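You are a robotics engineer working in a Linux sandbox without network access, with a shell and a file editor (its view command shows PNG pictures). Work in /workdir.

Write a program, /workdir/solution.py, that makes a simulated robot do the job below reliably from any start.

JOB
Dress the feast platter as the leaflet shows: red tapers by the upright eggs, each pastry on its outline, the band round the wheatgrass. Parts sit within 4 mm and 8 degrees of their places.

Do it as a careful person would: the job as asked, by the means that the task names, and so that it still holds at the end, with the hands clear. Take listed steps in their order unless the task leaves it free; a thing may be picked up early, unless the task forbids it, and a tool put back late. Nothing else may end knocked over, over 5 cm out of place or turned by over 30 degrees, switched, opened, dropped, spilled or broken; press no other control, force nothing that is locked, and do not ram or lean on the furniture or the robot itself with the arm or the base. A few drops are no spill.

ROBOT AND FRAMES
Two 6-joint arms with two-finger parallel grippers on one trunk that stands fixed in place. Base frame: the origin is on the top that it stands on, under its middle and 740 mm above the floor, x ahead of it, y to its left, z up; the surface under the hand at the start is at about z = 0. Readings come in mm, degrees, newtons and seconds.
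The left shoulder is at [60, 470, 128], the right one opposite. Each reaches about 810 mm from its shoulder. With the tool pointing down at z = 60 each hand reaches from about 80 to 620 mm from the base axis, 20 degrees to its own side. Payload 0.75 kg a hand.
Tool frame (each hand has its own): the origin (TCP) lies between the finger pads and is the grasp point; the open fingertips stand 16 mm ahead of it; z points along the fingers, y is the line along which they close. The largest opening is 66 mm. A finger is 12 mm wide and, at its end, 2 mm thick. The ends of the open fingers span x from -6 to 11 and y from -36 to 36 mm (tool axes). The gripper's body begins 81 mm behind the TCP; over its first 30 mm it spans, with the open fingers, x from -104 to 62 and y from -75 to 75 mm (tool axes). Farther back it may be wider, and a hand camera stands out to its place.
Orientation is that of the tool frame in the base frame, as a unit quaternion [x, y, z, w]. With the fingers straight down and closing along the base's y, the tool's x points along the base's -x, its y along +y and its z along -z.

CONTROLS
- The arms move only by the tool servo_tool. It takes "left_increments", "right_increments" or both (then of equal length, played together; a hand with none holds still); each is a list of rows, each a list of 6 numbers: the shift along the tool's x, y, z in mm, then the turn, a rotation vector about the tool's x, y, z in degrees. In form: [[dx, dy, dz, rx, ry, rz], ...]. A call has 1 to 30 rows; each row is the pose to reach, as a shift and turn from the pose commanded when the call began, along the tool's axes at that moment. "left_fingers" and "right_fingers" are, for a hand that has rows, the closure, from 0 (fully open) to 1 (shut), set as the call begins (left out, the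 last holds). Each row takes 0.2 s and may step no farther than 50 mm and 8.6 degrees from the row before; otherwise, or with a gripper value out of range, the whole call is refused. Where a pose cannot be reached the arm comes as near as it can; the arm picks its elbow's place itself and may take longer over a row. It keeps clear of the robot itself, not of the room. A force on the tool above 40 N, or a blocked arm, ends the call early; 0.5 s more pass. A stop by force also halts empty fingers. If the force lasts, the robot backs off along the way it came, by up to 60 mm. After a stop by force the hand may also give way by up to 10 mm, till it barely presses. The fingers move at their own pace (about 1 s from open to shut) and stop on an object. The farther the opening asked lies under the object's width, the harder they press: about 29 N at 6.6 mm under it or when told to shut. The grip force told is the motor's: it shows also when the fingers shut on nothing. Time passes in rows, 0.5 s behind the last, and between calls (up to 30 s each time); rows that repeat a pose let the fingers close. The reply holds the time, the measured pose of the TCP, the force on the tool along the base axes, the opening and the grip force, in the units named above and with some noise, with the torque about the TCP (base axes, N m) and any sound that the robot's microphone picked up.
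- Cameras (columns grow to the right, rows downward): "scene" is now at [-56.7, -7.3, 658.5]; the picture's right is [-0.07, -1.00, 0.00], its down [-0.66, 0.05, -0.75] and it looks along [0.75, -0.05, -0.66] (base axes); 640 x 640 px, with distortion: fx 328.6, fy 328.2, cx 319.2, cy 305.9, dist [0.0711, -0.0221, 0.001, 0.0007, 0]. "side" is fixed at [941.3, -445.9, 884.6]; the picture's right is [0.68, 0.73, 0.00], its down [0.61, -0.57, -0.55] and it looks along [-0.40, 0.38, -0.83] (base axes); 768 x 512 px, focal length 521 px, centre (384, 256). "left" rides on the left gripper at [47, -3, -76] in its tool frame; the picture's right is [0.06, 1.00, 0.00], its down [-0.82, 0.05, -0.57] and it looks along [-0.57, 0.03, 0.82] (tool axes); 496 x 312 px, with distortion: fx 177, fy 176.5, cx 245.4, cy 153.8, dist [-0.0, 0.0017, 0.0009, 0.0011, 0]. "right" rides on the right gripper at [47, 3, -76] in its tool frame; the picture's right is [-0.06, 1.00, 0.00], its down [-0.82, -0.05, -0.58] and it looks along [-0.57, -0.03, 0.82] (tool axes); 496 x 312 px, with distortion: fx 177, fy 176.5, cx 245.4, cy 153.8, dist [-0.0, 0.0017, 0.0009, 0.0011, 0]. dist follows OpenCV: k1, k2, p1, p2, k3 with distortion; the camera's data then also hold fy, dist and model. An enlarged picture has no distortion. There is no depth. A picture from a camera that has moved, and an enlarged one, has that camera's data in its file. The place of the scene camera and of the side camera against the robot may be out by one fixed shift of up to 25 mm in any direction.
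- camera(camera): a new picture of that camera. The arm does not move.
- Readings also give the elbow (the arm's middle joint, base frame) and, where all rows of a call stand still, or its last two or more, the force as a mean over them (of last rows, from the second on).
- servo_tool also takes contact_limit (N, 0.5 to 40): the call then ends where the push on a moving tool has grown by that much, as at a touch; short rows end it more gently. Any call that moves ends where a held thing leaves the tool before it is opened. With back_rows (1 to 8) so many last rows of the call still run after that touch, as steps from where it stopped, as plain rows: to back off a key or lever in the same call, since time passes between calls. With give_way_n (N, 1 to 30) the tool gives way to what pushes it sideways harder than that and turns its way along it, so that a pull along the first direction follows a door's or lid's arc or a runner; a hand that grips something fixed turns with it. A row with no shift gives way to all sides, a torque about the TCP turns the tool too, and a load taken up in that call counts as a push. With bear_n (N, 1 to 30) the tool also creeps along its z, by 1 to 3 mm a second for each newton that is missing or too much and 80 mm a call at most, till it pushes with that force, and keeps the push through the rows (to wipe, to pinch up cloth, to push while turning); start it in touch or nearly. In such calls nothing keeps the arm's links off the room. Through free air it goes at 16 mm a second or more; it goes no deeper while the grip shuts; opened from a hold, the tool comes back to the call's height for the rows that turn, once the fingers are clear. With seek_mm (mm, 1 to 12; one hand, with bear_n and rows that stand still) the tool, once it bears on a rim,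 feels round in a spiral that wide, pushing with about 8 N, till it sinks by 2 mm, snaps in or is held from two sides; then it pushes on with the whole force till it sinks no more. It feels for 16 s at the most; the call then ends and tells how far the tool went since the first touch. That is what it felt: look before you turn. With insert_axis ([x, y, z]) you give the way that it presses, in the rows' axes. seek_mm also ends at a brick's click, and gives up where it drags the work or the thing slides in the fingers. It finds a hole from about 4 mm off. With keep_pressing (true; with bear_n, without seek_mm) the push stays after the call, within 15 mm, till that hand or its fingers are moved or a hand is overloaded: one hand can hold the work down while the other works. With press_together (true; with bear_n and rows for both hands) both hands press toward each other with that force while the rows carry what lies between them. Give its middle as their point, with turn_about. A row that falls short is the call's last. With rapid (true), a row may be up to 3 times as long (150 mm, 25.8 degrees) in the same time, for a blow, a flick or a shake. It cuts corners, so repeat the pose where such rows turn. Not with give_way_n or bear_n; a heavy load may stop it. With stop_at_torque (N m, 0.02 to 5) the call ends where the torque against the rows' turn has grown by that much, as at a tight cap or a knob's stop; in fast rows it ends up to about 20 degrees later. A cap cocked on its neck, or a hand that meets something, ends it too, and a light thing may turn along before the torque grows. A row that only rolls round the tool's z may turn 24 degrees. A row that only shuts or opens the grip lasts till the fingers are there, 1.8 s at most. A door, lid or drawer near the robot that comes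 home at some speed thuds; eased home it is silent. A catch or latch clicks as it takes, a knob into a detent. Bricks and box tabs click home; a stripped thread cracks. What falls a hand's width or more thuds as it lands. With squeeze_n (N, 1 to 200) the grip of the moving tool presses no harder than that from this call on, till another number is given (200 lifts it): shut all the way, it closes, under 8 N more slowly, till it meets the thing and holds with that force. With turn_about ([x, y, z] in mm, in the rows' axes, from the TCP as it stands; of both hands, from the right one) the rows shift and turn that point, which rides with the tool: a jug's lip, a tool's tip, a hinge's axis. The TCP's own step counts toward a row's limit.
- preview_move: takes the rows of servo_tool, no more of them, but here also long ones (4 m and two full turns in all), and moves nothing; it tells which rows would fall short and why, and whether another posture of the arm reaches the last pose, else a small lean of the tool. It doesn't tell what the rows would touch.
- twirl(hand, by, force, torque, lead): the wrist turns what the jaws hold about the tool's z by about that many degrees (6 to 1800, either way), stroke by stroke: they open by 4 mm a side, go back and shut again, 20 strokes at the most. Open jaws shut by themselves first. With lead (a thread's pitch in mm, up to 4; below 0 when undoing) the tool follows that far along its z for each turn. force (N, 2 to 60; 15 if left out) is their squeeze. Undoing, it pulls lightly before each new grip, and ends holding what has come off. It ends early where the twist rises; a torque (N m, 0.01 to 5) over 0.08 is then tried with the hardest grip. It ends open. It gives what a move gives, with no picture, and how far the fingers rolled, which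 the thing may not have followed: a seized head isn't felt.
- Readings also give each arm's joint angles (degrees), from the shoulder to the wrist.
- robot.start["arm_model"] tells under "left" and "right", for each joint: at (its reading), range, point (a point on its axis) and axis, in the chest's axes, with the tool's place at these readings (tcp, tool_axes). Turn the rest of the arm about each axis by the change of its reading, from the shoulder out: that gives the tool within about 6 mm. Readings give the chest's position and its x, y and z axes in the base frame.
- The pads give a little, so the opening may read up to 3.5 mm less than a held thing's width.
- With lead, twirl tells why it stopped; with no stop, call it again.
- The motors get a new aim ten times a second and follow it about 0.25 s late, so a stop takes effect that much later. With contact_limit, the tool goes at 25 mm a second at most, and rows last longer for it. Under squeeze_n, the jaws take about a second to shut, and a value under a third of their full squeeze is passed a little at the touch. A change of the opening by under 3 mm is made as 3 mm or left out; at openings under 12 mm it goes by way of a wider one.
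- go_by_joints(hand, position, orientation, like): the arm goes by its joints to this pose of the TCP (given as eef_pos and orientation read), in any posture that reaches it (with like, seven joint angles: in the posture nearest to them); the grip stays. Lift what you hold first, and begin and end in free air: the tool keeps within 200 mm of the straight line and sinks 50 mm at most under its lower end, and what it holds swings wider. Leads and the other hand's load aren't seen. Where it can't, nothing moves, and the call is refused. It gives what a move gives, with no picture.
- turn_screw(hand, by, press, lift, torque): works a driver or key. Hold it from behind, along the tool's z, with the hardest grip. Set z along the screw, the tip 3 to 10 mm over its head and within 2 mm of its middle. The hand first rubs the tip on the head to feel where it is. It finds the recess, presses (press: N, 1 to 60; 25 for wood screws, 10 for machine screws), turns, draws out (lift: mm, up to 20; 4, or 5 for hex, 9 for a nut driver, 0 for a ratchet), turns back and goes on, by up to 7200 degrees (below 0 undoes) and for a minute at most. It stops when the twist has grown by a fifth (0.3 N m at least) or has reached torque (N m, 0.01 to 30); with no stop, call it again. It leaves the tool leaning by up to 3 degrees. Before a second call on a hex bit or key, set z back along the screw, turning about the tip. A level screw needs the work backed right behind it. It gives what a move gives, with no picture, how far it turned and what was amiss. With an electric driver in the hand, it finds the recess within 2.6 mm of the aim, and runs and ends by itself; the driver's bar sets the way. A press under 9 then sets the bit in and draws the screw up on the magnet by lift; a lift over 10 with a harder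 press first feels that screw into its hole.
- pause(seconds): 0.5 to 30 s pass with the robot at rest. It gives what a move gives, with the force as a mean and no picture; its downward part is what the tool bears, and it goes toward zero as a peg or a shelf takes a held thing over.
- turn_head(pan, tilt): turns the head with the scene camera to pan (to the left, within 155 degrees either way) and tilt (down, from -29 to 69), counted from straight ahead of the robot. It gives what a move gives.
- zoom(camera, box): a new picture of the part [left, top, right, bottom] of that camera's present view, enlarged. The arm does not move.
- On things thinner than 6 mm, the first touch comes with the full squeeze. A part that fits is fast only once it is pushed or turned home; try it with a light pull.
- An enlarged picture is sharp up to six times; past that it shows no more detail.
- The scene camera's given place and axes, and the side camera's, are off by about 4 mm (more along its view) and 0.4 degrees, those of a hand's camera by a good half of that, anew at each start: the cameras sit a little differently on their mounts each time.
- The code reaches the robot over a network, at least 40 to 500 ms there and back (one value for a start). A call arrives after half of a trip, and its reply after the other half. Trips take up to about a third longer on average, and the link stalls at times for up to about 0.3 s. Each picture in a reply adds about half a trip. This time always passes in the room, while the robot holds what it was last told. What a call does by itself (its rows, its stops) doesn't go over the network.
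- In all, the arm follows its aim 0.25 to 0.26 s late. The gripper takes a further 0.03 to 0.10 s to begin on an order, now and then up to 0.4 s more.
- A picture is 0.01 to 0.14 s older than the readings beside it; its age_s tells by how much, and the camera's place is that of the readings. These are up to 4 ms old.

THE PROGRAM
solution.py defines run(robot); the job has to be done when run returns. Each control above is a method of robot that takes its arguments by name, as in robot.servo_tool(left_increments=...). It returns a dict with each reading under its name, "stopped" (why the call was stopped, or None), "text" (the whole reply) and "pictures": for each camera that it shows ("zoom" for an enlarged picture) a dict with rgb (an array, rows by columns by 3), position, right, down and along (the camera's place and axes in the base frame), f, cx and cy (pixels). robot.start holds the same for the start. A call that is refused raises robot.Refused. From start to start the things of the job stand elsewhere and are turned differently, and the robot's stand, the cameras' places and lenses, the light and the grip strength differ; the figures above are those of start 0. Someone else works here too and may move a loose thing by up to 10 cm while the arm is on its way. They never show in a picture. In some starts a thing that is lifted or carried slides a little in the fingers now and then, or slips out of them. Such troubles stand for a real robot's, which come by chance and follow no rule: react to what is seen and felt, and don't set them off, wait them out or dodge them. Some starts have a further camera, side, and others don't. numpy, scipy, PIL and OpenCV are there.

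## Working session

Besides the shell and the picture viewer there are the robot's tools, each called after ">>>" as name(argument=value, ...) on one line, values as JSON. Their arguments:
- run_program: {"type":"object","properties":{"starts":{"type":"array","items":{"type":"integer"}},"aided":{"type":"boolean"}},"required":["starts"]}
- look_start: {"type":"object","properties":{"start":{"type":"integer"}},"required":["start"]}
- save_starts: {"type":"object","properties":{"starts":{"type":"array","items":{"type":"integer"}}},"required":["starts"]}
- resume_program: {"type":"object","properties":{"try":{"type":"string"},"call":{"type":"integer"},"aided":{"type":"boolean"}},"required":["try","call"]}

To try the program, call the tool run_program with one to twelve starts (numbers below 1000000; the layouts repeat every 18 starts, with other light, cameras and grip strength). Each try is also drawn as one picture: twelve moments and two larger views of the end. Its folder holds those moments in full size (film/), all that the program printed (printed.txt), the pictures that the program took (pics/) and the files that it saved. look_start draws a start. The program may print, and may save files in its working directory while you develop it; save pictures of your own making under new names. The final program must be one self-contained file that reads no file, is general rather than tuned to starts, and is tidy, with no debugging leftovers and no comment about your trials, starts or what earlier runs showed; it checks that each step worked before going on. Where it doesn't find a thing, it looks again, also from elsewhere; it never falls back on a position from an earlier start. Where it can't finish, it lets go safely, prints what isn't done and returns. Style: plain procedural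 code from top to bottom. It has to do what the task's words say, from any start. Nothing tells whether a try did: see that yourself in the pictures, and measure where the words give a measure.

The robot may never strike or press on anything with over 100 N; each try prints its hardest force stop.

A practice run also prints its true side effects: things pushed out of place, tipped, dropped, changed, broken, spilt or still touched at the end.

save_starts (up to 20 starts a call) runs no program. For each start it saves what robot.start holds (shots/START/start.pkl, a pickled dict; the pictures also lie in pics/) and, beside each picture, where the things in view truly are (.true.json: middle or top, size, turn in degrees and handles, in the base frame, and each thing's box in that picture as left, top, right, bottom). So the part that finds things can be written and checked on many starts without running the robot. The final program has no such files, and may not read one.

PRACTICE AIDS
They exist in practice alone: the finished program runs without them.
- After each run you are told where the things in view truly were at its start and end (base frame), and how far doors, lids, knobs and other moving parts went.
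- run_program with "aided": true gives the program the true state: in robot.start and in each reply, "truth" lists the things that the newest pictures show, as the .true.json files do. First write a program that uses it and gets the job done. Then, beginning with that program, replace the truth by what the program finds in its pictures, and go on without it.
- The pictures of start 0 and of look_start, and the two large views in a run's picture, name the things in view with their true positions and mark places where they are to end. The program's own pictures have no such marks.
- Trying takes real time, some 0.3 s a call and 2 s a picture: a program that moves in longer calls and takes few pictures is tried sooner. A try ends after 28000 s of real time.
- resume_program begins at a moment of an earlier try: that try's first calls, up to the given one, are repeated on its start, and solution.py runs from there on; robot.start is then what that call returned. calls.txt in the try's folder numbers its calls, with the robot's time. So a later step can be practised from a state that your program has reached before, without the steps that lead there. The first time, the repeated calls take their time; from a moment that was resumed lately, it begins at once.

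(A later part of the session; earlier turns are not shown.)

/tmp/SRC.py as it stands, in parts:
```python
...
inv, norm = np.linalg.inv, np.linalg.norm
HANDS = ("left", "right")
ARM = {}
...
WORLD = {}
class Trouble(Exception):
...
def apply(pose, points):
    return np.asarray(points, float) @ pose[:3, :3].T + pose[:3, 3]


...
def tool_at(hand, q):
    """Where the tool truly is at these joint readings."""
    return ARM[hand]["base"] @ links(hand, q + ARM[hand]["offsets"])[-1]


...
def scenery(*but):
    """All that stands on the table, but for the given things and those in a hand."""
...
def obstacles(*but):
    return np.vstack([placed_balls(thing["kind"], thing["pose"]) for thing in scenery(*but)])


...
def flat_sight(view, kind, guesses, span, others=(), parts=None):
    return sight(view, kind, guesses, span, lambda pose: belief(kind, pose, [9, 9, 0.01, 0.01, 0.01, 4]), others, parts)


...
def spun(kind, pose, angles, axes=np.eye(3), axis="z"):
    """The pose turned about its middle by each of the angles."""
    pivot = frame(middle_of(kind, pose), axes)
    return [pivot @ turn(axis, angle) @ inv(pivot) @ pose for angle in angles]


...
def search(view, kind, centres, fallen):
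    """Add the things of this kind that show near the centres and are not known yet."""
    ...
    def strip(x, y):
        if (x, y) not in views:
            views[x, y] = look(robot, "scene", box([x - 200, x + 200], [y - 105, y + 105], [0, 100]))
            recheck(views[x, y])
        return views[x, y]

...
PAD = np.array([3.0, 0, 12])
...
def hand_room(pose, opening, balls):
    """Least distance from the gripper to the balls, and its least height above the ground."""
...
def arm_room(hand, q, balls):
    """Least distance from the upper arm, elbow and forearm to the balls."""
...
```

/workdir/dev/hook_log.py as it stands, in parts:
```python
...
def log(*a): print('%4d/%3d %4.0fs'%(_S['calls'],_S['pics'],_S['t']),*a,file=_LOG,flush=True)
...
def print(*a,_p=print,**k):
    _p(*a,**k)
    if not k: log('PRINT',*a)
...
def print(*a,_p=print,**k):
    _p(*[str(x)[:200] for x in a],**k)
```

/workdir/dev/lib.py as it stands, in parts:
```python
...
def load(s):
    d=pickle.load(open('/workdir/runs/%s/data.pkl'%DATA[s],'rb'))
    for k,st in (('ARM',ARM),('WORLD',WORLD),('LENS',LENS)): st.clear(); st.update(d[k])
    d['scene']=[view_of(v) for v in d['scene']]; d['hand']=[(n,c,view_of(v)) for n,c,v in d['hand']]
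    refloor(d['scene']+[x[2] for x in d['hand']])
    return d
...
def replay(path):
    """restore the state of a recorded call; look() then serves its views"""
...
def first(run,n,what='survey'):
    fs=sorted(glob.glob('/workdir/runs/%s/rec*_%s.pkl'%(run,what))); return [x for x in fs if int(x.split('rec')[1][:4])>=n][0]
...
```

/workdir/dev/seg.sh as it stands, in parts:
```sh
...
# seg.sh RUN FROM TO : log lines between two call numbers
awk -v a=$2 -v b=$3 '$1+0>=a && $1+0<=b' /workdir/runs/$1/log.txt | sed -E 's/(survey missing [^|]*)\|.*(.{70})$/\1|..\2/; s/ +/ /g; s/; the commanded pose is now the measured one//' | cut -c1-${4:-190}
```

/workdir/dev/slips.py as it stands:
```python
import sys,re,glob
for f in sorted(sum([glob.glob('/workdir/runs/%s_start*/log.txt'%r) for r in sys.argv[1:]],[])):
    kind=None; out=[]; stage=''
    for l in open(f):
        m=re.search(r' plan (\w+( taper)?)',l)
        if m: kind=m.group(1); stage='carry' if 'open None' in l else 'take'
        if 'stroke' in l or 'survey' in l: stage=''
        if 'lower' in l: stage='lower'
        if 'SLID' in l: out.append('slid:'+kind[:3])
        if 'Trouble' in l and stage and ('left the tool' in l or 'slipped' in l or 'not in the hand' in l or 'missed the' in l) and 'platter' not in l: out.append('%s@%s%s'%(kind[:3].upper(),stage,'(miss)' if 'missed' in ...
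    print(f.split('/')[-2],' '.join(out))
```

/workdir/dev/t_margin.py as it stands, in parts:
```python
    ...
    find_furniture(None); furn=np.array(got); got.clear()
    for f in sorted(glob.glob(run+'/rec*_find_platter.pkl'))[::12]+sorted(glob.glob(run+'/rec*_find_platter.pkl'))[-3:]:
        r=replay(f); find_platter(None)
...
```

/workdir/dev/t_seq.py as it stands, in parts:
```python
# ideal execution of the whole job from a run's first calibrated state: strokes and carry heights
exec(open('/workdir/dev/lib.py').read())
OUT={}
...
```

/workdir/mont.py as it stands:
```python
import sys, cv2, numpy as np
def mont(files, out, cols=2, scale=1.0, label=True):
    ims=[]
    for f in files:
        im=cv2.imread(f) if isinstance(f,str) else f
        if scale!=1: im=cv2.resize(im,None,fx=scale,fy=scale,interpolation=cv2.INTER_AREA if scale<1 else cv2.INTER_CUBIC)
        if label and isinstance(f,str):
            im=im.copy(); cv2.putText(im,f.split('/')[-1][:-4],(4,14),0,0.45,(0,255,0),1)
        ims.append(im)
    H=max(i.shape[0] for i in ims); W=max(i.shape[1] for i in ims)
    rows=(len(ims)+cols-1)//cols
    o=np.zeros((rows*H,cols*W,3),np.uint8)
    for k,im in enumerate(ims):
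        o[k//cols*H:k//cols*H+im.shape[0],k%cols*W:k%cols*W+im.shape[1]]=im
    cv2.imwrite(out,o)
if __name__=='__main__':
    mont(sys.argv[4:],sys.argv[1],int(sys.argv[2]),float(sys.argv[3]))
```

```bash
cd /workdir && python3 dev/slips.py 016 017 019 025 026 027 028 029 030 031 2>&1 | awk 'NF>1' | cut -c1-150; ls -d runs/0{25,26,27,28,29,30,31}* | wc -l
```

```text
016_start0 slid:egg slid:egg slid:egg slid:she
016_start10 slid:red slid:pak slid:pak slid:pak slid:pak slid:pak PAK@take slid:pak PAK@take PAK@take PAK@take slid:pak slid:pak slid:pak PAK@carry
016_start11 slid:red slid:red slid:egg
016_start12 BAN@take(miss) SHE@take slid:she slid:she
016_start2 slid:pot slid:red slid:pak PAK@take slid:pak PAK@carry slid:she SHE@take slid:she
016_start4 slid:pak slid:she
016_start5 slid:egg slid:she
016_start6 slid:pak PAK@carry slid:pak slid:pak slid:pak slid:pak slid:pak slid:pak slid:pak slid:pak slid:pak slid:pak slid:pak slid:pak slid:pak sli
016_start7 YEL@take(miss) YEL@take(miss)
016_start9 slid:pot slid:egg SHE@carry
017_start10 BAN@take(miss) slid:red slid:red slid:red
017_start12 slid:red PAK@carry slid:pak slid:she
017_start14 slid:yel
017_start16 slid:pak SHE@carry
017_start3 slid:pak slid:she
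017_start6 slid:red PAK@take slid:she slid:she slid:she
017_start9 slid:pak PAK@take slid:she
019_start1 slid:egg
019_start10 slid:red slid:red SHE@take SHE@take SHE@take
019_start12 slid:she slid:she
019_start13 slid:egg
019_start15 slid:pak slid:she SHE@take SHE@carry SHE@take SHE@take slid:she
019_start16 slid:pak PAK@take slid:pak
019_start2 slid:pot slid:red slid:red EGG@carry EGG@take EGG@take slid:egg EGG@carry slid:egg slid:pak
019_start4 slid:pak
019_start6 slid:she
019_start8 slid:yel
019_start9 slid:egg SHE@carry
025_start360 slid:red
025_start361 slid:egg slid:pak slid:pak
025_start363 slid:pak
025_start367 slid:egg slid:egg
025_start369 slid:egg SHE@carry
025_start370 slid:yel slid:yel slid:red EGG@carry slid:she
025_start371 slid:pak
025_start373 slid:pak slid:pak
025_start374 slid:yel slid:red slid:red slid:red slid:she
025_start375 slid:pak
025_start376 slid:egg
031_start1005 PAK@carry slid:she
031_start1008 slid:ban slid:red slid:she
031_start1014 BAN@carry slid:pak slid:pak slid:pak slid:pak slid:pak slid:pak slid:pak slid:pak slid:pak slid:pak slid:pak slid:pak slid:pak slid:pak 
031_start1020 slid:egg
031_start1024 slid:pak
031_start1028 slid:red slid:red slid:pak
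031_start1043 slid:she
031_start1054 slid:ban EGG@carry slid:egg PAK@take slid:she
031_start1070 slid:red slid:egg
031_start1084 slid:egg slid:egg SHE@take SHE@take
031_start1085 slid:she SHE@carry
031_start377 slid:egg
24ls: cannot access 'runs/026*': No such file or directory
ls: cannot access 'runs/027*': No such file or directory
ls: cannot access 'runs/028*': No such file or directory
ls: cannot access 'runs/029*': No such file or directory
ls: cannot access 'runs/030*': No such file or directory
```

```bash
cd /workdir && cat > /tmp/b.py <<'E'
import re,glob,sys
for run in sys.argv[1:]:
  n=0
  for f in sorted(glob.glob('/workdir/runs/%s_start*/log.txt'%run)):
    kind=None; prev=''
    for l in open(f):
        m=re.search(r' plan (\w+( taper)?)',l)
        if m: kind=m.group(1)
        if kind=='egg' and ' route ' in l: n+=1
        if kind=='egg' and 'SLID' in l: print(f.split('/')[-2],'after',prev.split('s ',1)[1].split()[0],re.sub(' +',' ',l[l.find('gap'):]).strip())
        if kind=='egg' and 'fingers' in l:
            m=re.search(r"\{'right': \(0.0, ([\d.]+)",l)
            if m and float(m.group(1))>42: print(f.split('/')[-2],'WIDE',l.strip())
        if 'platter moved' not in l: prev=l
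  print(run,n,'routes')
E
python3 /tmp/b.py 025 031 034 035
```

```text
025_start361 after route gap 40.7 moved [ 0.7 0. -0.7] [-0.1 -4.7 0.3] err [ 1. -0.4 0.2] tilt 5/1
025_start367 after route gap 40.4 moved [ 0.4 -0.4 1. ] [-1. 2.7 0.2] err [2. 0.5 0.3] tilt 3/1
025_start367 after route gap 39.5 moved [-1.7 -0.6 0.2] [ 0.2 -4.9 -0.6] err [ 3.2 -0.4 0.4] tilt 5/1
025_start369 after route gap 40.6 moved [ 0.5 -0.4 -0.4] [-0.3 2.8 0.3] err [ 1.2 -0.4 1. ] tilt 3/1
025_start376 after route gap 40.8 moved [ 1.7 -0.2 -1.1] [-0.6 -4.6 -0.2] err [-0.9 0.1 1.3] tilt 5/1
025 40 routes
031_start1020 after fingers gap 39.5 moved [-0.7 0.5 1.1] [ 0.5 1.4 -0.3] err [ 1.1 -0. -0.3] tilt 104/101
031_start1054 after fingers gap 40.8 moved [ 1.7 -0.2 -1.2] [-0.2 12.2 -0.5] err [-1.3 -0.8 1.1] tilt 25/33
031_start1070 after route gap 40.0 moved [ 0.9 -0.1 -0.5] [-0.4 -3.2 -0.2] err [ 1.1 -0.3 1.3] tilt 3/1
031_start1084 after fingers gap 40.0 moved [ 2.3 -0.5 -3.2] [ 0.8 -2.1 1.6] err [-0.3 -1.3 1. ] tilt 82/88
031_start1084 after route gap 40.0 moved [1.8 1.1 0.2] [ 0.5 -1.7 1.7] err [-0.2 -0. 1.5] tilt 2/7
031_start377 after route gap 40.7 moved [ 0.9 -0.3 -1.4] [-0.2 -4.6 0.5] err [ 1.8 -0.7 1.4] tilt 5/1
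031 41 routes
034_start396 after fingers gap 39.7 moved [-1.5 -0.2 1.5] [-0.1 1.2 0. ] err [-2. 0.2 -0.6] tilt 103/101
034_start398 after fingers gap 39.5 moved [-0.4 -0.3 1.3] [-0.2 10.9 0.4] err [-0.3 -0.9 1.1] tilt 86/101
034_start398 after route gap 39.5 moved [ 1.7 0.2 -1.5] [-0. 3.5 -0.1] err [ 0.5 -0.3 3.7] tilt 3/171
034_start406 WIDE 305/128  513s   fingers {'right': (0.0, 46.6, 6.4)}
034_start406 after route gap 39.8 moved [ 1.4 -0. -1.6] [ 0.7 -2.9 -0.8] err [-0.4 -0.7 1.8] tilt 3/1
034_start407 after route gap 40.8 moved [-1.4 0.3 2.9] [-0.3 1.1 -0.5] err [ 3. 0.5 -0.3] tilt 102/100
034 41 routes
035_start414 after route gap 38.2 moved [2.3 0.3 1.6] [ 0.1 -3.4 -0.4] err [-2.2 -0.2 2.3] tilt 3/1
035_start415 after route gap 40.4 moved [ 0.7 0.1 -0.6] [-0.4 -2.6 0.7] err [ 0.8 -0.2 0.8] tilt 3/1
035_start416 after fingers gap 40.6 moved [-0.4 -0.1 2.1] [-0.1 -2.1 0.5] err [ 0.5 -0.5 -0.3] tilt 99/102
035_start417 WIDE 379/144  671s   fingers {'right': (0.0, 45.6, 6.1)}
035_start417 WIDE 409/158  729s   fingers {'right': (0.0, 45.0, 6.5)}
035_start421 after route gap 40.6 moved [ 0.5 -0.2 -1. ] [-0.4 -2. 0. ] err [ 0.3 -0.4 0.8] tilt 2/3
035_start423 after route gap 39.6 moved [ 2.4 0. -0.6] [-0.1 0.2 -0.3] err [-0.3 -0.5 1.3] tilt 0/3
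035_start430 after fingers gap 41.4 moved [-0.7 0.8 2. ] [ 0.6 1.3 -1.5] err [-1.5 0.4 0.3] tilt 98/102
035_start430 after route gap 39.6 moved [0.4 0.3 1.6] [ 1.4 1.6 -2.5] err [-1.3 -0.1 1. ] tilt 100/107
035_start430 after settle gap 39.6 moved [-1. -0.2 2.1] [-0.3 -0.2 0.9] err [-2.2 0.4 -1.3] tilt 101/107
035_start430 after fingers gap 39.6 moved [-1. 0.3 1.4] [0.1 2.2 0.1] err [-1.3 -0.2 0.3] tilt 104/101
035 52 routes
```

```bash
cd /workdir && for s in 416 426 427 423; do echo == $s; grep -n -B5 -A3 "Trouble" runs/035_start$s/log.txt | sed -E 's/(survey missing [^|]*)\|.*(.{50})$/\1|..\2/; s/ +/ /g' | cut -c1-170; done
```

```text
== 416
407- 700/268 1185s fingers {'left': (53.2, 53.1, 0.2)}
408- 704/270 1193s survey missing {} |.. pak 0.7/0 pak 1.4/3 pak 1.8/2 pak 1.7/2 pak 0.6/0
409- 704/270 1193s ADVANCE ('pakhlava',) doubt 0.0
410- 709/271 1212s settle [ 0.8 -0. 0.2] n 1 F [ 5.6 -3.5 1.2]
411- 712/271 1214s settle [3.7 9.1 8.1] n 3 F [ 5.7 5.1 -0.3]
412: 712/271 1214s PRINT Trouble: a hand did not get to the platter's rim
413- 713/271 1216s fingers {'left': (27.2, 27.1, 0.0)}
414- 717/271 1228s fingers {'right': (26.2, 26.1, 0.1)}
415- 726/277 1238s survey missing {} |.. pak 0.7/0 pak 1.4/3 pak 1.8/2 pak 1.7/2 pak 0.6/0
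--
475- 840/314 1456s platter moved [-0.4 0.2 0.2]
476- 841/315 1456s survey missing {} |.. pak 1.8/2 pak 0.7/0 pak 1.5/1 pak 1.0/2 she 0.3/0
477- 841/315 1456s ADVANCE ('shekerbura',) doubt 0.3
478- 841/315 1456s plan shekerbura [598.4 278.3 10. ] lean 5 5 open 55 49 final 1 [414.9 20.1 5. ]
479- 843/316 1464s LOOK forget shekerbura [598.4 278.3 10. ]
480: 843/316 1464s PRINT Trouble: the shekerbura is not as it seemed
481- 844/316 1466s fingers {'left': (65.1, 65.3, 0.0)}
482- 854/322 1474s admit shekerbura [518.8 220.3 10.1] yaw 89 tilt 0 a 0.77
483- 854/322 1474s survey missing {} |.. pak 1.8/2 pak 0.7/0 pak 1.5/1 pak 1.0/2 she 0.3/0
== 426
176- 318/127 581s fingers {'right': (20.0, 19.9, 0.2)}
177- 323/130 588s survey missing {} |.. red 0.9/1 yel 1.1/2 yel 0.7/1 yel 0.7/0 ban 0.4/0
178- 323/130 588s ADVANCE ('egg',) doubt 0.0
179- 323/130 588s plan egg [ 677.1 -334. 0. ] lean 20 20 open 61 61 final 1 [ 560.7 -169. 7. ]
180- 325/131 595s LOOK forget egg [ 677.1 -334. 0. ]
181: 325/131 595s PRINT Trouble: the egg is not as it seemed
182- 327/131 599s fingers {'right': (66.0, 65.5, 0.1)}
183- 338/139 606s admit egg [ 707.1 -238. 26.2] yaw 76 tilt 103 a 0.93
184- 338/139 606s survey missing {} |.. red 0.9/1 yel 1.1/2 yel 0.7/1 yel 0.7/0 ban 0.4/0
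--
202- 362/147 652s fingers {'right': (61.0, 60.8, 0.2)}
203- 366/149 660s survey missing {} |.. yel 1.1/2 yel 0.7/1 yel 0.7/0 ban 0.4/0 egg 0.3/2
204- 366/149 660s ADVANCE ('egg',) doubt 0.0
205- 376/150 686s settle [-2. 1.7 -4.5] n 5 F [-6.2 3.3 -3.6]
206- 377/150 687s settle [0.3 0.3 0. ] n 1 F [-1.2 -0.9 -0.6]
207: 377/150 687s PRINT Trouble: a hand did not get to the platter's rim
208- 378/150 689s fingers {'left': (26.2, 26.3, 0.0)}
209- 383/150 704s fingers {'right': (26.0, 26.0, 0.0)}
210- 393/157 713s survey missing {} |.. yel 1.1/2 yel 0.7/1 yel 0.7/0 ban 0.4/0 egg 0.3/2
== 427
309- 525/212 1032s plan pakhlava [465.7 246.3 10.2] lean 30 30 open 53.2 53.2 final 1 [606.2 78.3 5. ]
310- 527/212 1036s settle [ 0.9 0.8 -0.3] n 0 F [ 1.3 -0.2 2.4]
311- 529/212 1039s settle [ 0.4 0.5 -1. ] n 1 F [-5.9 2.5 -1.5]
312- 530/212 1042s fingers {'left': (0.0, 34.4, 1.5)}
313- 531/212 1045s STOPPED stopped in row 4 (left hand): the held thing left the tool; the commanded pose is now the measured one
314: 531/212 1045s PRINT Trouble: a move was stopped: stopped in row 4 (left hand): the held thing left the tool; the commanded pose is now the measured one
315- 531/212 1045s LOOK forget pakhlava [465.5 246.8 34. ]
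316- 532/212 1048s fingers {'left': (21.2, 20.8, 0.0)}
317- 540/216 1056s LOOK hunt pakhlava [465.4 246.6 44.2]
--
505- 859/335 1739s survey missing {} |.. pak 1.4/2 she 2.6/1 she 2.1/1 she 0.4/0 pak 1.5/3
506- 864/336 1758s settle [ 0.8 -0.6 1.3] n 0 F [0.4 0.3 2.2]
507- 864/336 1758s settle [-0.1 -0.2 -0. ] n 0 F [-1.7 -1.6 3.5]
508- 865/336 1761s fingers {'left': (0.0, 5.2, 15.4), 'right': (0.0, 4.4, 14.9)}
509- 867/336 1770s fingers {'left': (16.0, 15.6, 0.0), 'right': (16.0, 15.6, 0.0)}
510: 871/339 1771s PRINT Trouble: the platter was not found
511- 872/339 1776s fingers {'left': (25.6, 25.6, 0.1)}
512- 877/339 1790s fingers {'right': (25.6, 25.6, 0.0)}
513- 884/343 1800s survey missing {} |.. pak 1.4/2 she 2.6/1 she 2.8/1 she 1.2/1 pak 1.5/3
== 423
518- 838/339 1433s fingers {'left': (49.0, 48.8, 0.0)}
519- 842/341 1441s survey missing {} |.. pak 1.9/2 pak 1.4/2 pak 1.5/3 she 1.5/1 she 2.1/1
520- 842/341 1441s ADVANCE ('shekerbura',) doubt 0.0
521- 842/341 1441s plan shekerbura [662.6 294.5 9.4] lean 28 40 open 66 55 final 0 [418.5 297.6 10. ]
522- 844/342 1449s LOOK forget shekerbura [662.6 294.5 9.4]
523: 844/342 1449s PRINT Trouble: the shekerbura is not as it seemed
524- 845/342 1453s fingers {'left': (66.0, 66.0, 0.1)}
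525- 855/348 1462s admit shekerbura [702.4 244.6 0.1] yaw 175 tilt 0 a 0.77
526- 855/348 1462s survey missing {} |.. pak 1.9/2 pak 1.4/2 pak 1.5/3 she 1.5/1 she 2.1/1
```

```bash
cd /workdir && cat src/p3c_world.py
```

```text
# ---------------------------------------------------------------- keeping track of the table

STRIPS = (-570, -430, -290, -150, -10, 110, 230, 360, 480)
FLAT, UPRIGHT = np.cos(np.radians([5, 41]))
# For a thing in a fitting: how high it sits, the height on it at which it is held, and its play there.
SEATS = {("egg", "cup"): (3.3, 25, 4), ("egg", "ring"): (2, 25, 0.6), ("band", "pot"): (36, 0, 2.5),
         ("pot", "collar"): (0, 3, 0.5), ("red taper", "socket"): (0, 7, 0.4), ("yellow taper", "socket"): (0, 7, 0.4)}
LIKENESS = {"pot": 0.27, "red taper": 0.5, "yellow taper": 0.47, "band": 0.36, "egg": 0.5, "pakhlava": 0.45,
            "shekerbura": 0.42, "platter": 0.4, **dict.fromkeys(FALLEN, 0.4)}


def ground(points, margin=0.0):
    """Height of the table, board or platter under the points."""
    height = np.where(norm(points[..., :2] - WORLD["platter"][:2, 3], axis=-1) < 163 + margin, FLOOR, 0.0)
    for board in WORLD["boards"]:
        inside = np.all(np.abs((points - board[:3, 3]) @ board[:3, :2]) < BOARD_HALF + margin, -1)
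        height = np.where(inside, BOARD_TOP, height)
    return height


def on_platter(pose, platter=None):
    return norm(pose[:2, 3] - (WORLD["platter"] if platter is None else platter)[:2, 3]) < 160


def scenery(*but):
    """All that stands on the table, but for the given things and those in a hand."""
    platter = WORLD["platter"]
    fittings = ([dict(kind="platter", pose=platter), dict(kind="collar", pose=platter)]
                + [dict(kind="ring", pose=platter @ turn("z", a) @ shift(122)) for a in (60, 180, 300)]
                + [dict(kind="socket", pose=platter @ turn("z", a) @ shift(65)) for a in range(0, 360, 60)])
    but += tuple(ARM[hand]["held"] for hand in HANDS)
    return [thing for thing in WORLD["fixed"] + fittings + WORLD["things"] if not any(thing is one for one in but)]


def obstacles(*but):
    return np.vstack([placed_balls(thing["kind"], thing["pose"]) for thing in scenery(*but)])


def seat(kind, pose):
    """Where the thing sits in a fitting: its point that is held there, where that belongs, and the play."""
    for other in scenery() if kind == "egg" or pose[2, 2] > 0.9 else ():
        if (kind, other["kind"]) in SEATS:
            height, held_at, play = SEATS[kind, other["kind"]]
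            place = apply(other["pose"], [0, 0, height + held_at])
            if norm((apply(pose, [0, 0, held_at]) - place)[:2]) < (8 if kind == "pot" else 13):
                return [0, 0, held_at], place, play
    return None


def sunk_in(kind, pose, others):
    """How deep a thing at this pose would lie in each of the balls."""
    mine = placed_balls(kind, pose)
    return np.max(mine[:, 3:] + others[:, 3] - norm(mine[:, None, :3] - others[:, :3], axis=-1), 0)


def downhill(kind, pose):
    """The way that a pastry may slope off a board's edge, or nothing where the ground is flat."""
    if kind not in PASTRIES:
        return None
    ring = circle(38, 0, 36)
    heights = ground(ring + pose[:3, 3])
    return heading(-heights @ ring) if np.ptp(heights) > 5 else None


def resting(kind, pose):
    if downhill(kind, pose) is not None:
        level = min(ground(pose[:3, 3] + circle(38, 0, 36)), key=lambda height: abs(height - pose[2, 3]))
        return shift(*pose[:2, 3], level) @ turn("z", heading(pose[:3, 0])) if pose[2, 2] > FLAT else pose
    fitting = seat(kind, pose)
    return shift(z=fitting[1][2] - apply(pose, fitting[0])[2] if fitting else -height_over_ground(kind, pose)) @ pose


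def along_ray(view, kind, pose, rise):
    """The pose that lies so much higher and looks the same from this camera."""
    ray = middle_of(kind, pose) - view["pose"][:3, 3]
    return frame(ray * rise / min(ray[2], -1)) @ pose


def set_down(view, kind, pose):
    for _ in range(2):
        pose = along_ray(view, kind, pose, resting(kind, pose)[2, 3] - pose[2, 3])
    return resting(kind, pose)


def flat_sight(view, kind, guesses, span, others=(), parts=None):
    return sight(view, kind, guesses, span, lambda pose: belief(kind, pose, [9, 9, 0.01, 0.01, 0.01, 4]), others, parts)


def find_furniture(robot):
    """Find the leaflet's stand and both boards, and with them the holders, cups, tea things and the table's edge."""
    found = []
    for kind, x, y, yaws in (("leaflet", 290, 0, range(-30, 31, 2)), ("board", 490, 290, range(-10, 11)),
                             ("board", 490, -350, range(-10, 11))):
        for span in (110, 220):
            view = look(robot, "scene", around((x - 100 * (kind == "leaflet"), y), 150 + span))
            seen = flat_sight(view, kind, [shift(x, y) @ turn("z", yaw) for yaw in yaws], span, found[:1])
            if seen["agreement"] > 0.22:
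                break
        else:
            raise Trouble(f"the {kind} was not found")
        found.append(seen)
    leaflet, left, right = (seen["pose"] for seen in found)
    WORLD["boards"] = [left, right]
    WORLD.setdefault("edge", min(left[0, 3], right[0, 3]) + 230)
    WORLD["fixed"] = ([dict(kind="leaflet", pose=leaflet), WORLD.setdefault("tea", dict(kind="tea things", pose=left))]
                      + [dict(kind="cup", pose=right @ shift(100, y, BOARD_TOP)) for y in (-78, 0, 78)]
                      + [dict(kind="holder", pose=right @ shift(x, y - 1, BOARD_TOP))
                         for x in (-114, -61) for y in (-75, 0, 75)])


def leanings(view, kind, pose):
    """The pose, or for a pastry by a board's edge the ways that it may lie there."""
    way, found = downhill(kind, pose), []
    if way is None:
        return [pose]
    level = frame(pose[:3, 3]) @ turn("z", heading(pose[:3, 0]))
    skew = wrap(way - heading(WORLD["boards"][0][:3, 0]), 90)
    slopes = itertools.product((way - skew, way)[:1 + (abs(skew) > 12)], (9, 18, 27), [0])
    for way, tilt, lowest in [(0, 0, BOARD_TOP), (0, 0, 0), *slopes]:
        lean = spun(kind, level, [tilt], turn("z", way)[:3, :3], "y")[0]
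        lean = along_ray(view, kind, lean, lowest - apply(lean, KINDS[kind]["body"])[:, 2].min())
        if (ground(lean[:3, 3], 3 if lowest > FLOOR else -5) > FLOOR) == (lowest > FLOOR):
            found.append(lean)
    return found or [pose]


def resting_belief(kind, pose):
    """What is expected of a thing that rests somewhere about this pose."""
    if downhill(kind, pose) is not None:
        return belief(kind, pose, [8, 8, 0.4, 1.5, 1.5, 15] if pose[2, 2] > FLAT else [8, 8, 1.5, 4, 4, 15])
    if seat(kind, pose):
        (point, place, play), rough = seat(kind, pose), belief(kind, pose, [8, 8, 8, 4, 4, 15])
        return lambda trial: np.r_[rough(trial), (apply(trial, point) - place) / [play, play, 0.7]]
    tilt = 1.0 if pose[2, 2] > 0.999 and not on_platter(pose) else 4.0
    return belief(kind, pose, [8, 8, 8, tilt, tilt, 15], grounded=True)


def resting_sight(view, kind, guesses, span, others):
    return sight(view, kind, [set_down(view, kind, guess) for guess in guesses], span,
                 lambda pose: resting_belief(kind, set_down(view, kind, pose)), others)


def convincing(seen, share=1.0, visible=0.25):
    return seen["agreement"] > share * LIKENESS[seen["kind"]] and seen["visible"] > visible and seen["colouring"] > 0.5


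def spun(kind, pose, angles, axes=np.eye(3), axis="z"):
    """The pose turned about its middle by each of the angles."""
    pivot = frame(middle_of(kind, pose), axes)
    return [pivot @ turn(axis, angle) @ inv(pivot) @ pose for angle in angles]


def attitudes(kind, fallen):
    """The ways a thing may rest."""
    if kind in PASTRIES:
        return [turn("z", yaw) for yaw in range(0, 180 if kind == "pakhlava" else 360, 15)]
    lying = [turn("z", yaw) @ turn("y", {"egg": 101, "pot": 97}.get(kind, 90))
             for yaw in range(0, 360, 10 if "taper" in kind else 20)]
    return [np.eye(4)] + lying * (fallen or kind == "egg")


def askew(pose, tilt):
    """The ways that an egg may lie in a cup or ring at this tilt."""
    upright = frame(middle_of("egg", pose) - KINDS["egg"]["middle"])
    return [spun("egg", upright, [tilt], turn("z", yaw)[:3, :3], "y")[0] for yaw in range(0, 360, 30)]


def missing(kind):
    return KINDS[sort_of(kind)]["count"] - sum(sort_of(thing["kind"]) == sort_of(kind) for thing in WORLD["things"])


def overlaps(kind, pose, limit):
    """Whether a thing at this pose would lie inside one that is known."""
    return any(sunk_in(kind, pose, placed_balls(other["kind"], other["pose"])).max() > limit
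               for other in WORLD["things"]
               if norm(other["pose"][:3, 3] - pose[:3, 3]) < 130 and {kind, other["kind"]} != {"pot", "band"})


def framed(view, kind, pose):
    return not hidden(view, apply(pose, KINDS[kind]["body"]), []).any()


def admit(seen):
    """Add a sighting to the things known, unless it is weak, lies where nothing can or has proved false before."""
    kind, pose = seen["kind"], seen["pose"]
    false = any(kind == its and norm(middle_of(kind, pose) - place) < 9 for its, place in WORLD["mirages"])
    share = 1.1 if kind == "shekerbura" else 1.0 if on_platter(pose) else 0.82
    weak = not convincing(seen, share + 0.3 * ramp(seen["visible"], 0.6, 0.25))
    beyond = middle_of(kind, pose)[0] > WORLD["edge"] + 15 or abs(pose[1, 3]) > 620
    if not missing(kind) or weak or false or beyond or overlaps(kind, pose, 5.5):
        return False
    WORLD["things"].append(seen)
    return True


def rough_poses(view, kind, centres, fallen):
    """Where near the centres the picture roughly resembles a thing of this kind; best first."""
    tint = KINDS[kind]["parts"][0]["tint"]
    level = [shift(z=7 - apply(pose, KINDS[kind]["body"])[:, 2].min()) @ pose for pose in attitudes(kind, fallen)]
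    poses = [frame([*centre, 0] - middle_of(kind, pose) * [1, 1, 0]) @ pose for centre in centres for pose in level]
    rough = candidates(view, [piece for piece in KINDS[kind]["parts"] if piece["normals"] is None], poses, 65, 1.5,
                       [thing for thing in WORLD["things"] if KINDS[thing["kind"]]["parts"][0]["tint"] is tint])
    return [pose for pose in rough[:400] if framed(view, kind, pose)]


def merit(seen):
    """Ranks rival sightings of one thing."""
    return seen["agreement"] + 0.12 * seen["pose"][2, 2] + 0.2 * (seen["colouring"] > 0.5)


def search(view, kind, centres, fallen):
    """Add the things of this kind that show near the centres and are not known yet."""
    rough, failures = rough_poses(view, kind, centres, fallen), 0
    while rough and missing(kind) and failures < 4:
        alike = [norm(middle_of(kind, pose) - middle_of(kind, rough[0])) < 14 for pose in rough]
        here, rough = list(itertools.compress(rough, alike)), [pose for pose, same in zip(rough, alike) if not same]
        if overlaps(kind, here[0], 8):
            continue
        if kind in PASTRIES:
            tries = [(spun(kind, lean, range(0, 180 if kind == "pakhlava" else 360, 6), lean[:3, :3]), 13)
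                     for lean in leanings(view, kind, here[0])]
        else:
            tries = [(spun(kind, pose, (0, -7, 7)), 5) for upright in (True, False)
                     for pose in [pose for pose in here if (pose[2, 2] > 0.7) == upright][:2]]
        failures += not admit(max((resting_sight(view, kind, *trial, scenery()) for trial in tries), key=merit))


def forget(thing):
    WORLD["things"] = [other for other in WORLD["things"] if other is not thing]
    WORLD["lost"].append((sort_of(thing["kind"]), middle_of(thing["kind"], thing["pose"])))


def distrust(thing):
    """Forget the thing, and do not take what shows there for it again."""
    forget(thing)
    WORLD["mirages"].append((thing["kind"], middle_of(thing["kind"], thing["pose"])))
    raise Trouble(f"the {thing['kind']} is not as it seemed")


def recheck(view):
    """Confirm, follow or forget each known thing that the picture should show.

    What was once seen to sit in its fitting on the platter stays there as long as its colours show.
    """
    for thing in [thing for thing in scenery() if sort_of(thing["kind"]) in LOOSE]:
        kind, pose, others = thing["kind"], thing["pose"], scenery(thing)
        bodies = blockers(view, kind, pose, others)
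        edges = framed(view, kind, pose) and all_edges(view, pose, KINDS[kind]["parts"], 1.2, bodies)
        if not edges or edges["clear"].mean() < 0.3:
            continue
        borne, thing["view"] = agreement(edges, pose), view
        shows = on_platter(pose) and colouring(view, kind, pose, others) > 0.5
        if borne < 1.3 * LIKENESS[kind] and not (shows and thing.get("seated") and kind not in PASTRIES):
            seen = not thing.get("perched") and resting_sight(view, kind, spun(kind, pose, (0, -6, 6)), 8, others)
            if seen and convincing(seen, 0.9) and seen["agreement"] > borne + 0.12:
                thing.update(seen)
            elif borne < 0.55 * LIKENESS[kind] and edges["clear"].mean() > 0.45 and not (shows and in_place(thing)):
                forget(thing)
        thing["seated"] = in_place(thing)


def move_platter(pose):
    for thing in scenery():
        if sort_of(thing["kind"]) in LOOSE and on_platter(thing["pose"]):
            thing["pose"] = pose @ inv(WORLD["platter"]) @ thing["pose"]
    WORLD["platter"] = pose


def find_platter(robot, wide=True):
    """Follow the platter, with what lies on it; returns the picture, or nothing where it is not found nearby."""
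    for span, yaws in ((10, (0, -3, 3)), (140, range(-56, 57, 4)))[:1 + wide]:
        for _ in range(2):
            before = WORLD["platter"]
            view = look(robot, "scene", around(before[:3, 3], 165 + span, 0, 60))
            others = [thing for thing in scenery() if thing["kind"] != "platter"]
            seen = flat_sight(view, "platter", spun("platter", before, yaws), span, others)
            if seen["agreement"] < LIKENESS["platter"] * (0.6 if span > 10 else 1):
                break
            move_platter(shift(*seen["pose"][:2, 3], FLOOR) @ turn("z", heading(seen["pose"][:3, 0])))
            if span == 10:
                return view
            span, yaws = 10, (0, -3, 3)
    if wide:
        raise Trouble("the platter was not found")
    return None


def survey(robot, everywhere=False):
    """Check the platter and the side of the table that is worked from next; look all over for whatever is missing."""
    views, boards = {}, WORLD["edge"] - 222

    def strip(x, y):
        if (x, y) not in views:
            views[x, y] = look(robot, "scene", box([x - 200, x + 200], [y - 105, y + 105], [0, 100]))
            recheck(views[x, y])
        return views[x, y]

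    view = find_platter(robot)
    recheck(view)
    for kind, slot in open_slots(filter(missing, LOOSE)):
        seen = resting_sight(view, kind, [WORLD["platter"] @ slot], 0, scenery())
        if not admit(seen) and kind == "egg" and seen["colouring"] > 0.9 and seen["visible"] > 0.2:
            admit(dict(seen, agreement=1, visible=1, pose=askew(WORLD["platter"] @ slot, 12)[0]))
    for thing in WORLD["things"]:
        if not on_platter(thing["pose"]) and (everywhere or sort_of(thing["kind"]) in next_step()):
            x = boards + (35 if thing["pose"][0, 3] > boards - 135 else -130)
            strip(x, min(STRIPS, key=lambda y: abs(y - thing["pose"][1, 3]) - 60 * ((x, y) in views)))
    for (x, fallen), kind in itertools.product(((35, False), (-130, False), (35, True), (-130, True)), LOOSE):
        home = 300 if KINDS[kind]["hand"] == "left" else -350
        for y in sorted(STRIPS, key=lambda y: abs(y - home)):
            if missing(kind) and abs(y - home) < 500 and (everywhere or kind in next_step() or x > 0 and not fallen):
                search(strip(boards + x, y), kind, box(boards + x + np.array([-150, -40, 70, 170]), [y - 40, y + 40],
                                                       [0])[:, :2], fallen)


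def inspect(robot, hand, thing):
    """Refine a resting thing's pose with the hand's camera; trouble where it is not there."""
    kind, pose, others = thing["kind"], thing["pose"], scenery(thing)
    view = look(robot, hand, around(middle_of(kind, pose), KINDS[kind]["radius"] + 8, 0, 2 * middle_of(kind, pose)[2]))
    if thing.get("perched"):
        close = sight(view, kind, [pose], 0, lambda guess: belief(kind, guess, [1.5, 1.5, 0.7, 1, 1, 2]), others)
        if close["agreement"] < 0.65 * LIKENESS[kind]:
            distrust(thing)
        thing["pose"] = close["pose"]
        return
    yaws = [0, -18, 18] if kind in PASTRIES and pose[2, 2] < FLAT else [0]
    yaws += [yaw + 180 for yaw in yaws if kind == "shekerbura"]
    families = [spun(kind, lean, (0, -6, 6))
                for way in spun(kind, pose, yaws) for lean in leanings(thing["view"], kind, way)]
    if kind == "egg":
        ways = [set_down(thing["view"], kind, frame(middle_of(kind, pose) - middle_of(kind, way)) @ way)
                for way in attitudes(kind, True)]
        families += [ways[:1], ways[1:7], ways[7:13], ways[13:]]
        families += [askew(pose, tilt) for tilt in range(25, 180, 25) if seat(kind, pose) and pose[2, 2] < FLAT]
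    fits, share = [], 0.5 if kind == "pot" and pose[2, 2] > 0.9 else 0.85
    for guesses in families:
        close = resting_sight(view, kind, guesses, 9, others)
        far = resting_sight(thing["view"], kind, [close["pose"]], 9, others)
        apart = norm(middle_of(kind, close["pose"]) - middle_of(kind, far["pose"]))
        if convincing(close, share) and apart < 7:
            pose = merged(kind, [seen for seen in (close, far) if convincing(seen, share)],
                          resting_belief(kind, resting(kind, close["pose"])), hand)
            # Only the exact shape in both pictures tells an egg's ends apart.
            scores = [seen["agreement"] - 2 * (kind == "egg") * scatter(seen["edges"], pose) for seen in (close, far)]
            fits.append((sum(scores) - apart / 12, pose))
    if not fits:
        distrust(thing)
    thing["pose"] = max(fits, key=lambda fit: fit[0])[1]


def merged(kind, sightings, surprise, trusted):
    """One pose from the sightings of a hand's camera and of the scene camera, true to the trusted one."""
    slack = [0.25 if seen["view"]["camera"] == trusted else 0.8 for seen in sightings]
    pose = sightings[0]["pose"]
    for reach in (12, 4, 2):
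        pose = adjust(kind, pose, [seen["edges"] for seen in sightings], surprise, reach, slack)
    return pose


FIRM, SLACK = [1, 0.7, 1, 1, 1.2, 1.5], [3, 1, 3, 2, 6, 3]


def sight_held(view, kind, poses, span, doubt, hold):
    return sight(view, kind, poses, span, lambda rough: belief(kind, rough, doubt, hold[:3, :3]), scenery())


def support(sightings):
    """The share of all visible outline that the pictures bear out."""
    return np.average([seen["agreement"] for seen in sightings], weights=[seen["visible"] + 0.01 for seen in sightings])


def has_slid(robot, hand, measure):
    """Look whether the held thing has moved in the fingers and, if asked, measure how it sits there."""
    thing, hold = ARM[hand]["held"], tool(hand)
    kind, pose, pivot = thing["kind"], hold @ thing["in_hand"], hold @ frame(PAD)
    span = middle_of(kind, pose) + (KINDS[kind]["radius"] + 6) * box(*[(-0.8, 0.8)] * 3)
    views = [look(robot, camera, span) for camera in (("scene",) if kind == "pot" else (hand, "scene")[:1 + measure])]
    sightings, slid = [sight_held(view, kind, [pose], 0, FIRM, hold) for view in views], False
    if support(sightings) < 1.3 * LIKENESS[kind] and sightings[0]["visible"] > 0.3:
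        guesses = [pivot @ turn("y", angle) @ inv(pivot) @ pose for angle in sorted(range(-42, 43, 6), key=abs)]
        guesses += (spun(kind, pose, range(-48, 49, 6), pose[:3, :3]) if kind in PASTRIES
                    else [shift(z=-25) @ pose] * ("taper" in kind))
        fits = [sight_held(views[0], kind, *trial, SLACK, hold) for trial in ((guesses[:3], 5), (guesses, 16))]
        first = max(fits, key=lambda seen: seen["agreement"] * min(seen["visible"], sightings[0]["visible"]))
        again = [first] + [sight_held(view, kind, [first["pose"]], 5, SLACK, hold) for view in views[1:]]
        if convincing(first, 0.85) and support(again) > support(sightings) + (0.12 if measure else 0.28):
            sightings, slid = again, True
    sightings = [seen for seen in sightings if convincing(seen, 0.7, 0.15)]
    if sightings and (measure or slid):
        pose = merged(kind, sightings, belief(kind, pose, SLACK if slid else FIRM, hold[:3, :3]), "scene")
    thing["pose"], thing["in_hand"] = pose, inv(hold) @ pose
    return slid
```

```bash
cd /workdir && cat > /tmp/a.py <<'E'
exec(open('dev/lib.py').read())
for run,a,b in (('035_start416',704,712),('035_start426',366,377)):
    r=replay(first(run,a+1,'find_platter'))
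    balls=obstacles()
    print(run,'platter',WORLD['platter'][:2,3],[ARM[h]['offsets'] for h in HANDS])
    for m in pickle.load(open('runs/%s/moves.pkl'%run,'rb')):
        if a<m[0]<=b:
            h=m[1]; T=tool_at(h,m[7])
            print(m[0],h,m[3],'cmd',m[6],'q-cmd',m[7]-m[6],'pad',apply(T,PAD),'r %.1f'%norm((apply(T,PAD)-WORLD['platter'][:3,3])[:2]),np.array(hand_room(T,16,balls)),'%.0f'%arm_room(h,m[7],balls))
E
OMP_NUM_THREADS=1 python3 /tmp/a.py; sed -n 706,713p runs/035_start416/calls.txt | cut -c1-200
```

```text
035_start416 platter [527.  -38.6] [array([ 0.6, -0.2, -0.1, -2. ,  0.6, -3.1]), array([ 0.2,  0.1, -0.6, -0.7,  0. , -1.6])]
705 left 24 cmd [35.6 52.1 38.2  1.6 87.6 40.6] q-cmd [-0.2  1.  -0.2  0.1  0.6 -0.5] pad [526.6 128.3  41.9] r 166.8 [17.7 32.9] 25
706 right 26 cmd [ 41.4  27.5  83.6   0.9  67.9 -94.3] q-cmd [ 0.1  1.9 -2.4  0.6  2.6  3. ] pad [ 416.1 -151.7   42.2] r 158.4 [18.  32.9] 25
708 left 5 cmd [35.6 52.8 42.8  2.1 82.8 40.6] q-cmd [-0.1  0.5 -0.1 -0.2  0.4  0. ] pad [524.4 127.4  14.5] r 166.0 [4.2 5.5] 25
708 right 5 cmd [ 41.1  29.7  86.4   0.7  63.5 -94.4] q-cmd [ 0.5  1.2 -3.3  0.6  2.7  3.5] pad [ 417.8 -150.2   21. ] r 156.2 [-2. 12.] 25
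709 left 1 cmd [35.5 52.3 43.1  2.3 82.6 40.3] q-cmd [ 0.   1.  -0.1 -0.3  0.3 -0.1] pad [524.3 126.6  13.2] r 165.2 [5.  4.2] 25
710 right 1 cmd [ 41.1  28.5  86.2   0.5  63.7 -94. ] q-cmd [ 0.6  2.3 -3.1  0.6  2.5  3.1] pad [ 417.9 -150.2   21. ] r 156.2 [-2. 12.] 25
711 right 1 cmd [ 41.1  27.8  86.2   0.5  63.7 -94. ] q-cmd [ 0.6  3.  -3.1  0.4  2.5  3.2] pad [ 418.5 -150.9   21.1] r 156.2 [-2. 12.] 25
712 right 1 cmd [ 41.1  27.6  86.2   0.5  63.7 -94. ] q-cmd [ 0.6  3.2 -3.1  0.5  2.5  3.1] pad [ 418.5 -150.9   21.1] r 156.2 [-2. 12.] 25
035_start426 platter [539.2 -48.9] [array([ 1.9,  0.1, -0.2, -6.6, -0.3,  0.6]), array([-1.1,  0.3,  0. ,  3.5, -1.7,  1.9])]
368 left 33 cmd [  34.1   54.1   33.6    7.4   90.7 -142.7] q-cmd [-0.2  0.3  1.3  0.1 -0.1  0.1] pad [533.7 116.6  42.7] r 165.6 [18.5 33.7] 25
369 right 20 cmd [40.1 29.9 79.3 -3.4 71.1 79. ] q-cmd [-0.1  0.7  0.5  0.1  0.2 -0.3] pad [ 429.8 -169.9   40.3] r 163.1 [16.1 31.3] 25
371 left 5 cmd [  34.1   54.5   39.1    7.    85.8 -142.2] q-cmd [-0.2  1.  -0.8  0.2  0.8 -0.4] pad [534.2 117.3  13. ] r 166.3 [3.9 3.9] 25
371 right 4 cmd [40.1 32.  82.3 -3.8 66.9 79. ] q-cmd [-0.   0.4 -0.1  0.1 -0.  -0.2] pad [ 430.  -171.2   12.9] r 163.9 [3.8 3.9] 25
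372 left 1 cmd [  34.    54.3   38.4    7.8   86.8 -142.8] q-cmd [-0.1  1.1  0.5 -0.1 -0.4 -0.1] pad [531.6 117.2  10.3] r 166.2 [4.  1.2] 25
373 left 1 cmd [  33.9   54.2   37.8    7.7   86.9 -142.5] q-cmd [-0.1  1.2  1.1 -0.1 -0.2 -0.3] pad [531.  117.8  10.2] r 166.9 [3.3 1.1] 25
374 left 1 cmd [  33.9   54.1   37.4    7.8   86.4 -142.4] q-cmd [-0.   1.4  1.2 -0.1 -0.1 -0.1] pad [532.8 116.3  11. ] r 165.3 [4.9 2. ] 25
375 left 1 cmd [  33.9   54.1   37.1    7.8   86.7 -142.8] q-cmd [-0.   1.1  1.1 -0.1 -0.1  0.1] pad [533.8 115.6  16.4] r 164.6 [4.2 7.4] 25
376 left 1 cmd [  33.9   54.    38.5    7.8   86.1 -142.7] q-cmd [ 0.   1.1  1.4 -0.1 -0.4 -0.1] pad [530.9 117.9   8.5] r 167.0 [ 3.4 -0.6] 25
377 right 1 cmd [40.1 31.7 82.  -3.8 67.3 79.1] q-cmd [-0.1  0.7  0.3  0.1 -0.3 -0.3] pad [ 429.2 -171.8   13. ] r 164.9 [4.7 4. ] 25
706 1208.3 s servo_tool
707 1208.4 s zoom
708 1210.5 s servo_tool
709 1211.5 s servo_tool
710 1212.5 s servo_tool
711 1213.5 s servo_tool
712 1214.5 s servo_tool
713 1216.3 s servo_tool
```

```bash
cd /workdir && cat > /tmp/c.py <<'E'
exec(open('dev/lib.py').read())
for d in sorted(glob.glob('runs/035_*'))+sorted(glob.glob('runs/031_*')):
    out=[]
    for f in sorted(glob.glob(d+'/rec*_find_platter.pkl'))[-7:]:
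        try: r=replay(f)
        except Exception as e: continue
        if not r['views']: continue
        others = [thing for thing in scenery() if thing["kind"] != "platter"]
        seen = flat_sight(r['views'][0], "platter", spun("platter", WORLD['platter'], (0,-3,3)), 10, others)
        out.append('%.2f'%seen['agreement'])
    print(d,' '.join(out),flush=True)
E
OMP_NUM_THREADS=1 timeout 550 python3 /tmp/c.py
```

```text
runs/035_start414 0.72 0.73 0.66 0.69 0.72 0.74 0.73
runs/035_start415 0.73 0.74 0.74 0.78 0.75 0.72 0.77
runs/035_start416 0.60 0.58 0.59 0.52 0.67 0.57 0.63
runs/035_start417 0.76 0.74 0.78 0.78 0.78 0.74 0.74
runs/035_start419 0.78 0.73 0.74 0.66 0.75 0.71 0.75
runs/035_start421 0.71 0.71 0.69 0.69 0.69 0.73 0.74
runs/035_start422 0.75 0.74 0.70 0.74 0.71 0.75 0.73
runs/035_start423 0.62 0.70 0.69 0.76 0.75 0.72 0.72
runs/035_start425 0.73 0.75 0.73 0.72 0.65 0.72 0.77
runs/035_start426 0.71 0.74 0.67 0.78 0.70 0.79 0.78
runs/035_start427 0.34 0.63 0.61 0.48 0.63 0.53 0.62
runs/035_start430 0.71 0.79 0.77 0.82 0.81 0.74 0.78Traceback (most recent call last):
  File "/tmp/c.py", line 9, in <module>
    seen = flat_sight(r['views'][0], "platter", spun("platter", WORLD['platter'], (0,-3,3)), 10, others)
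  File "SRC", line 1057, in flat_sight
  File "SRC", line 956, in sight
  File "SRC", line 796, in blockers
  File "SRC", line 777, in middle_of
KeyError: 'pakhlava on its right side'
```

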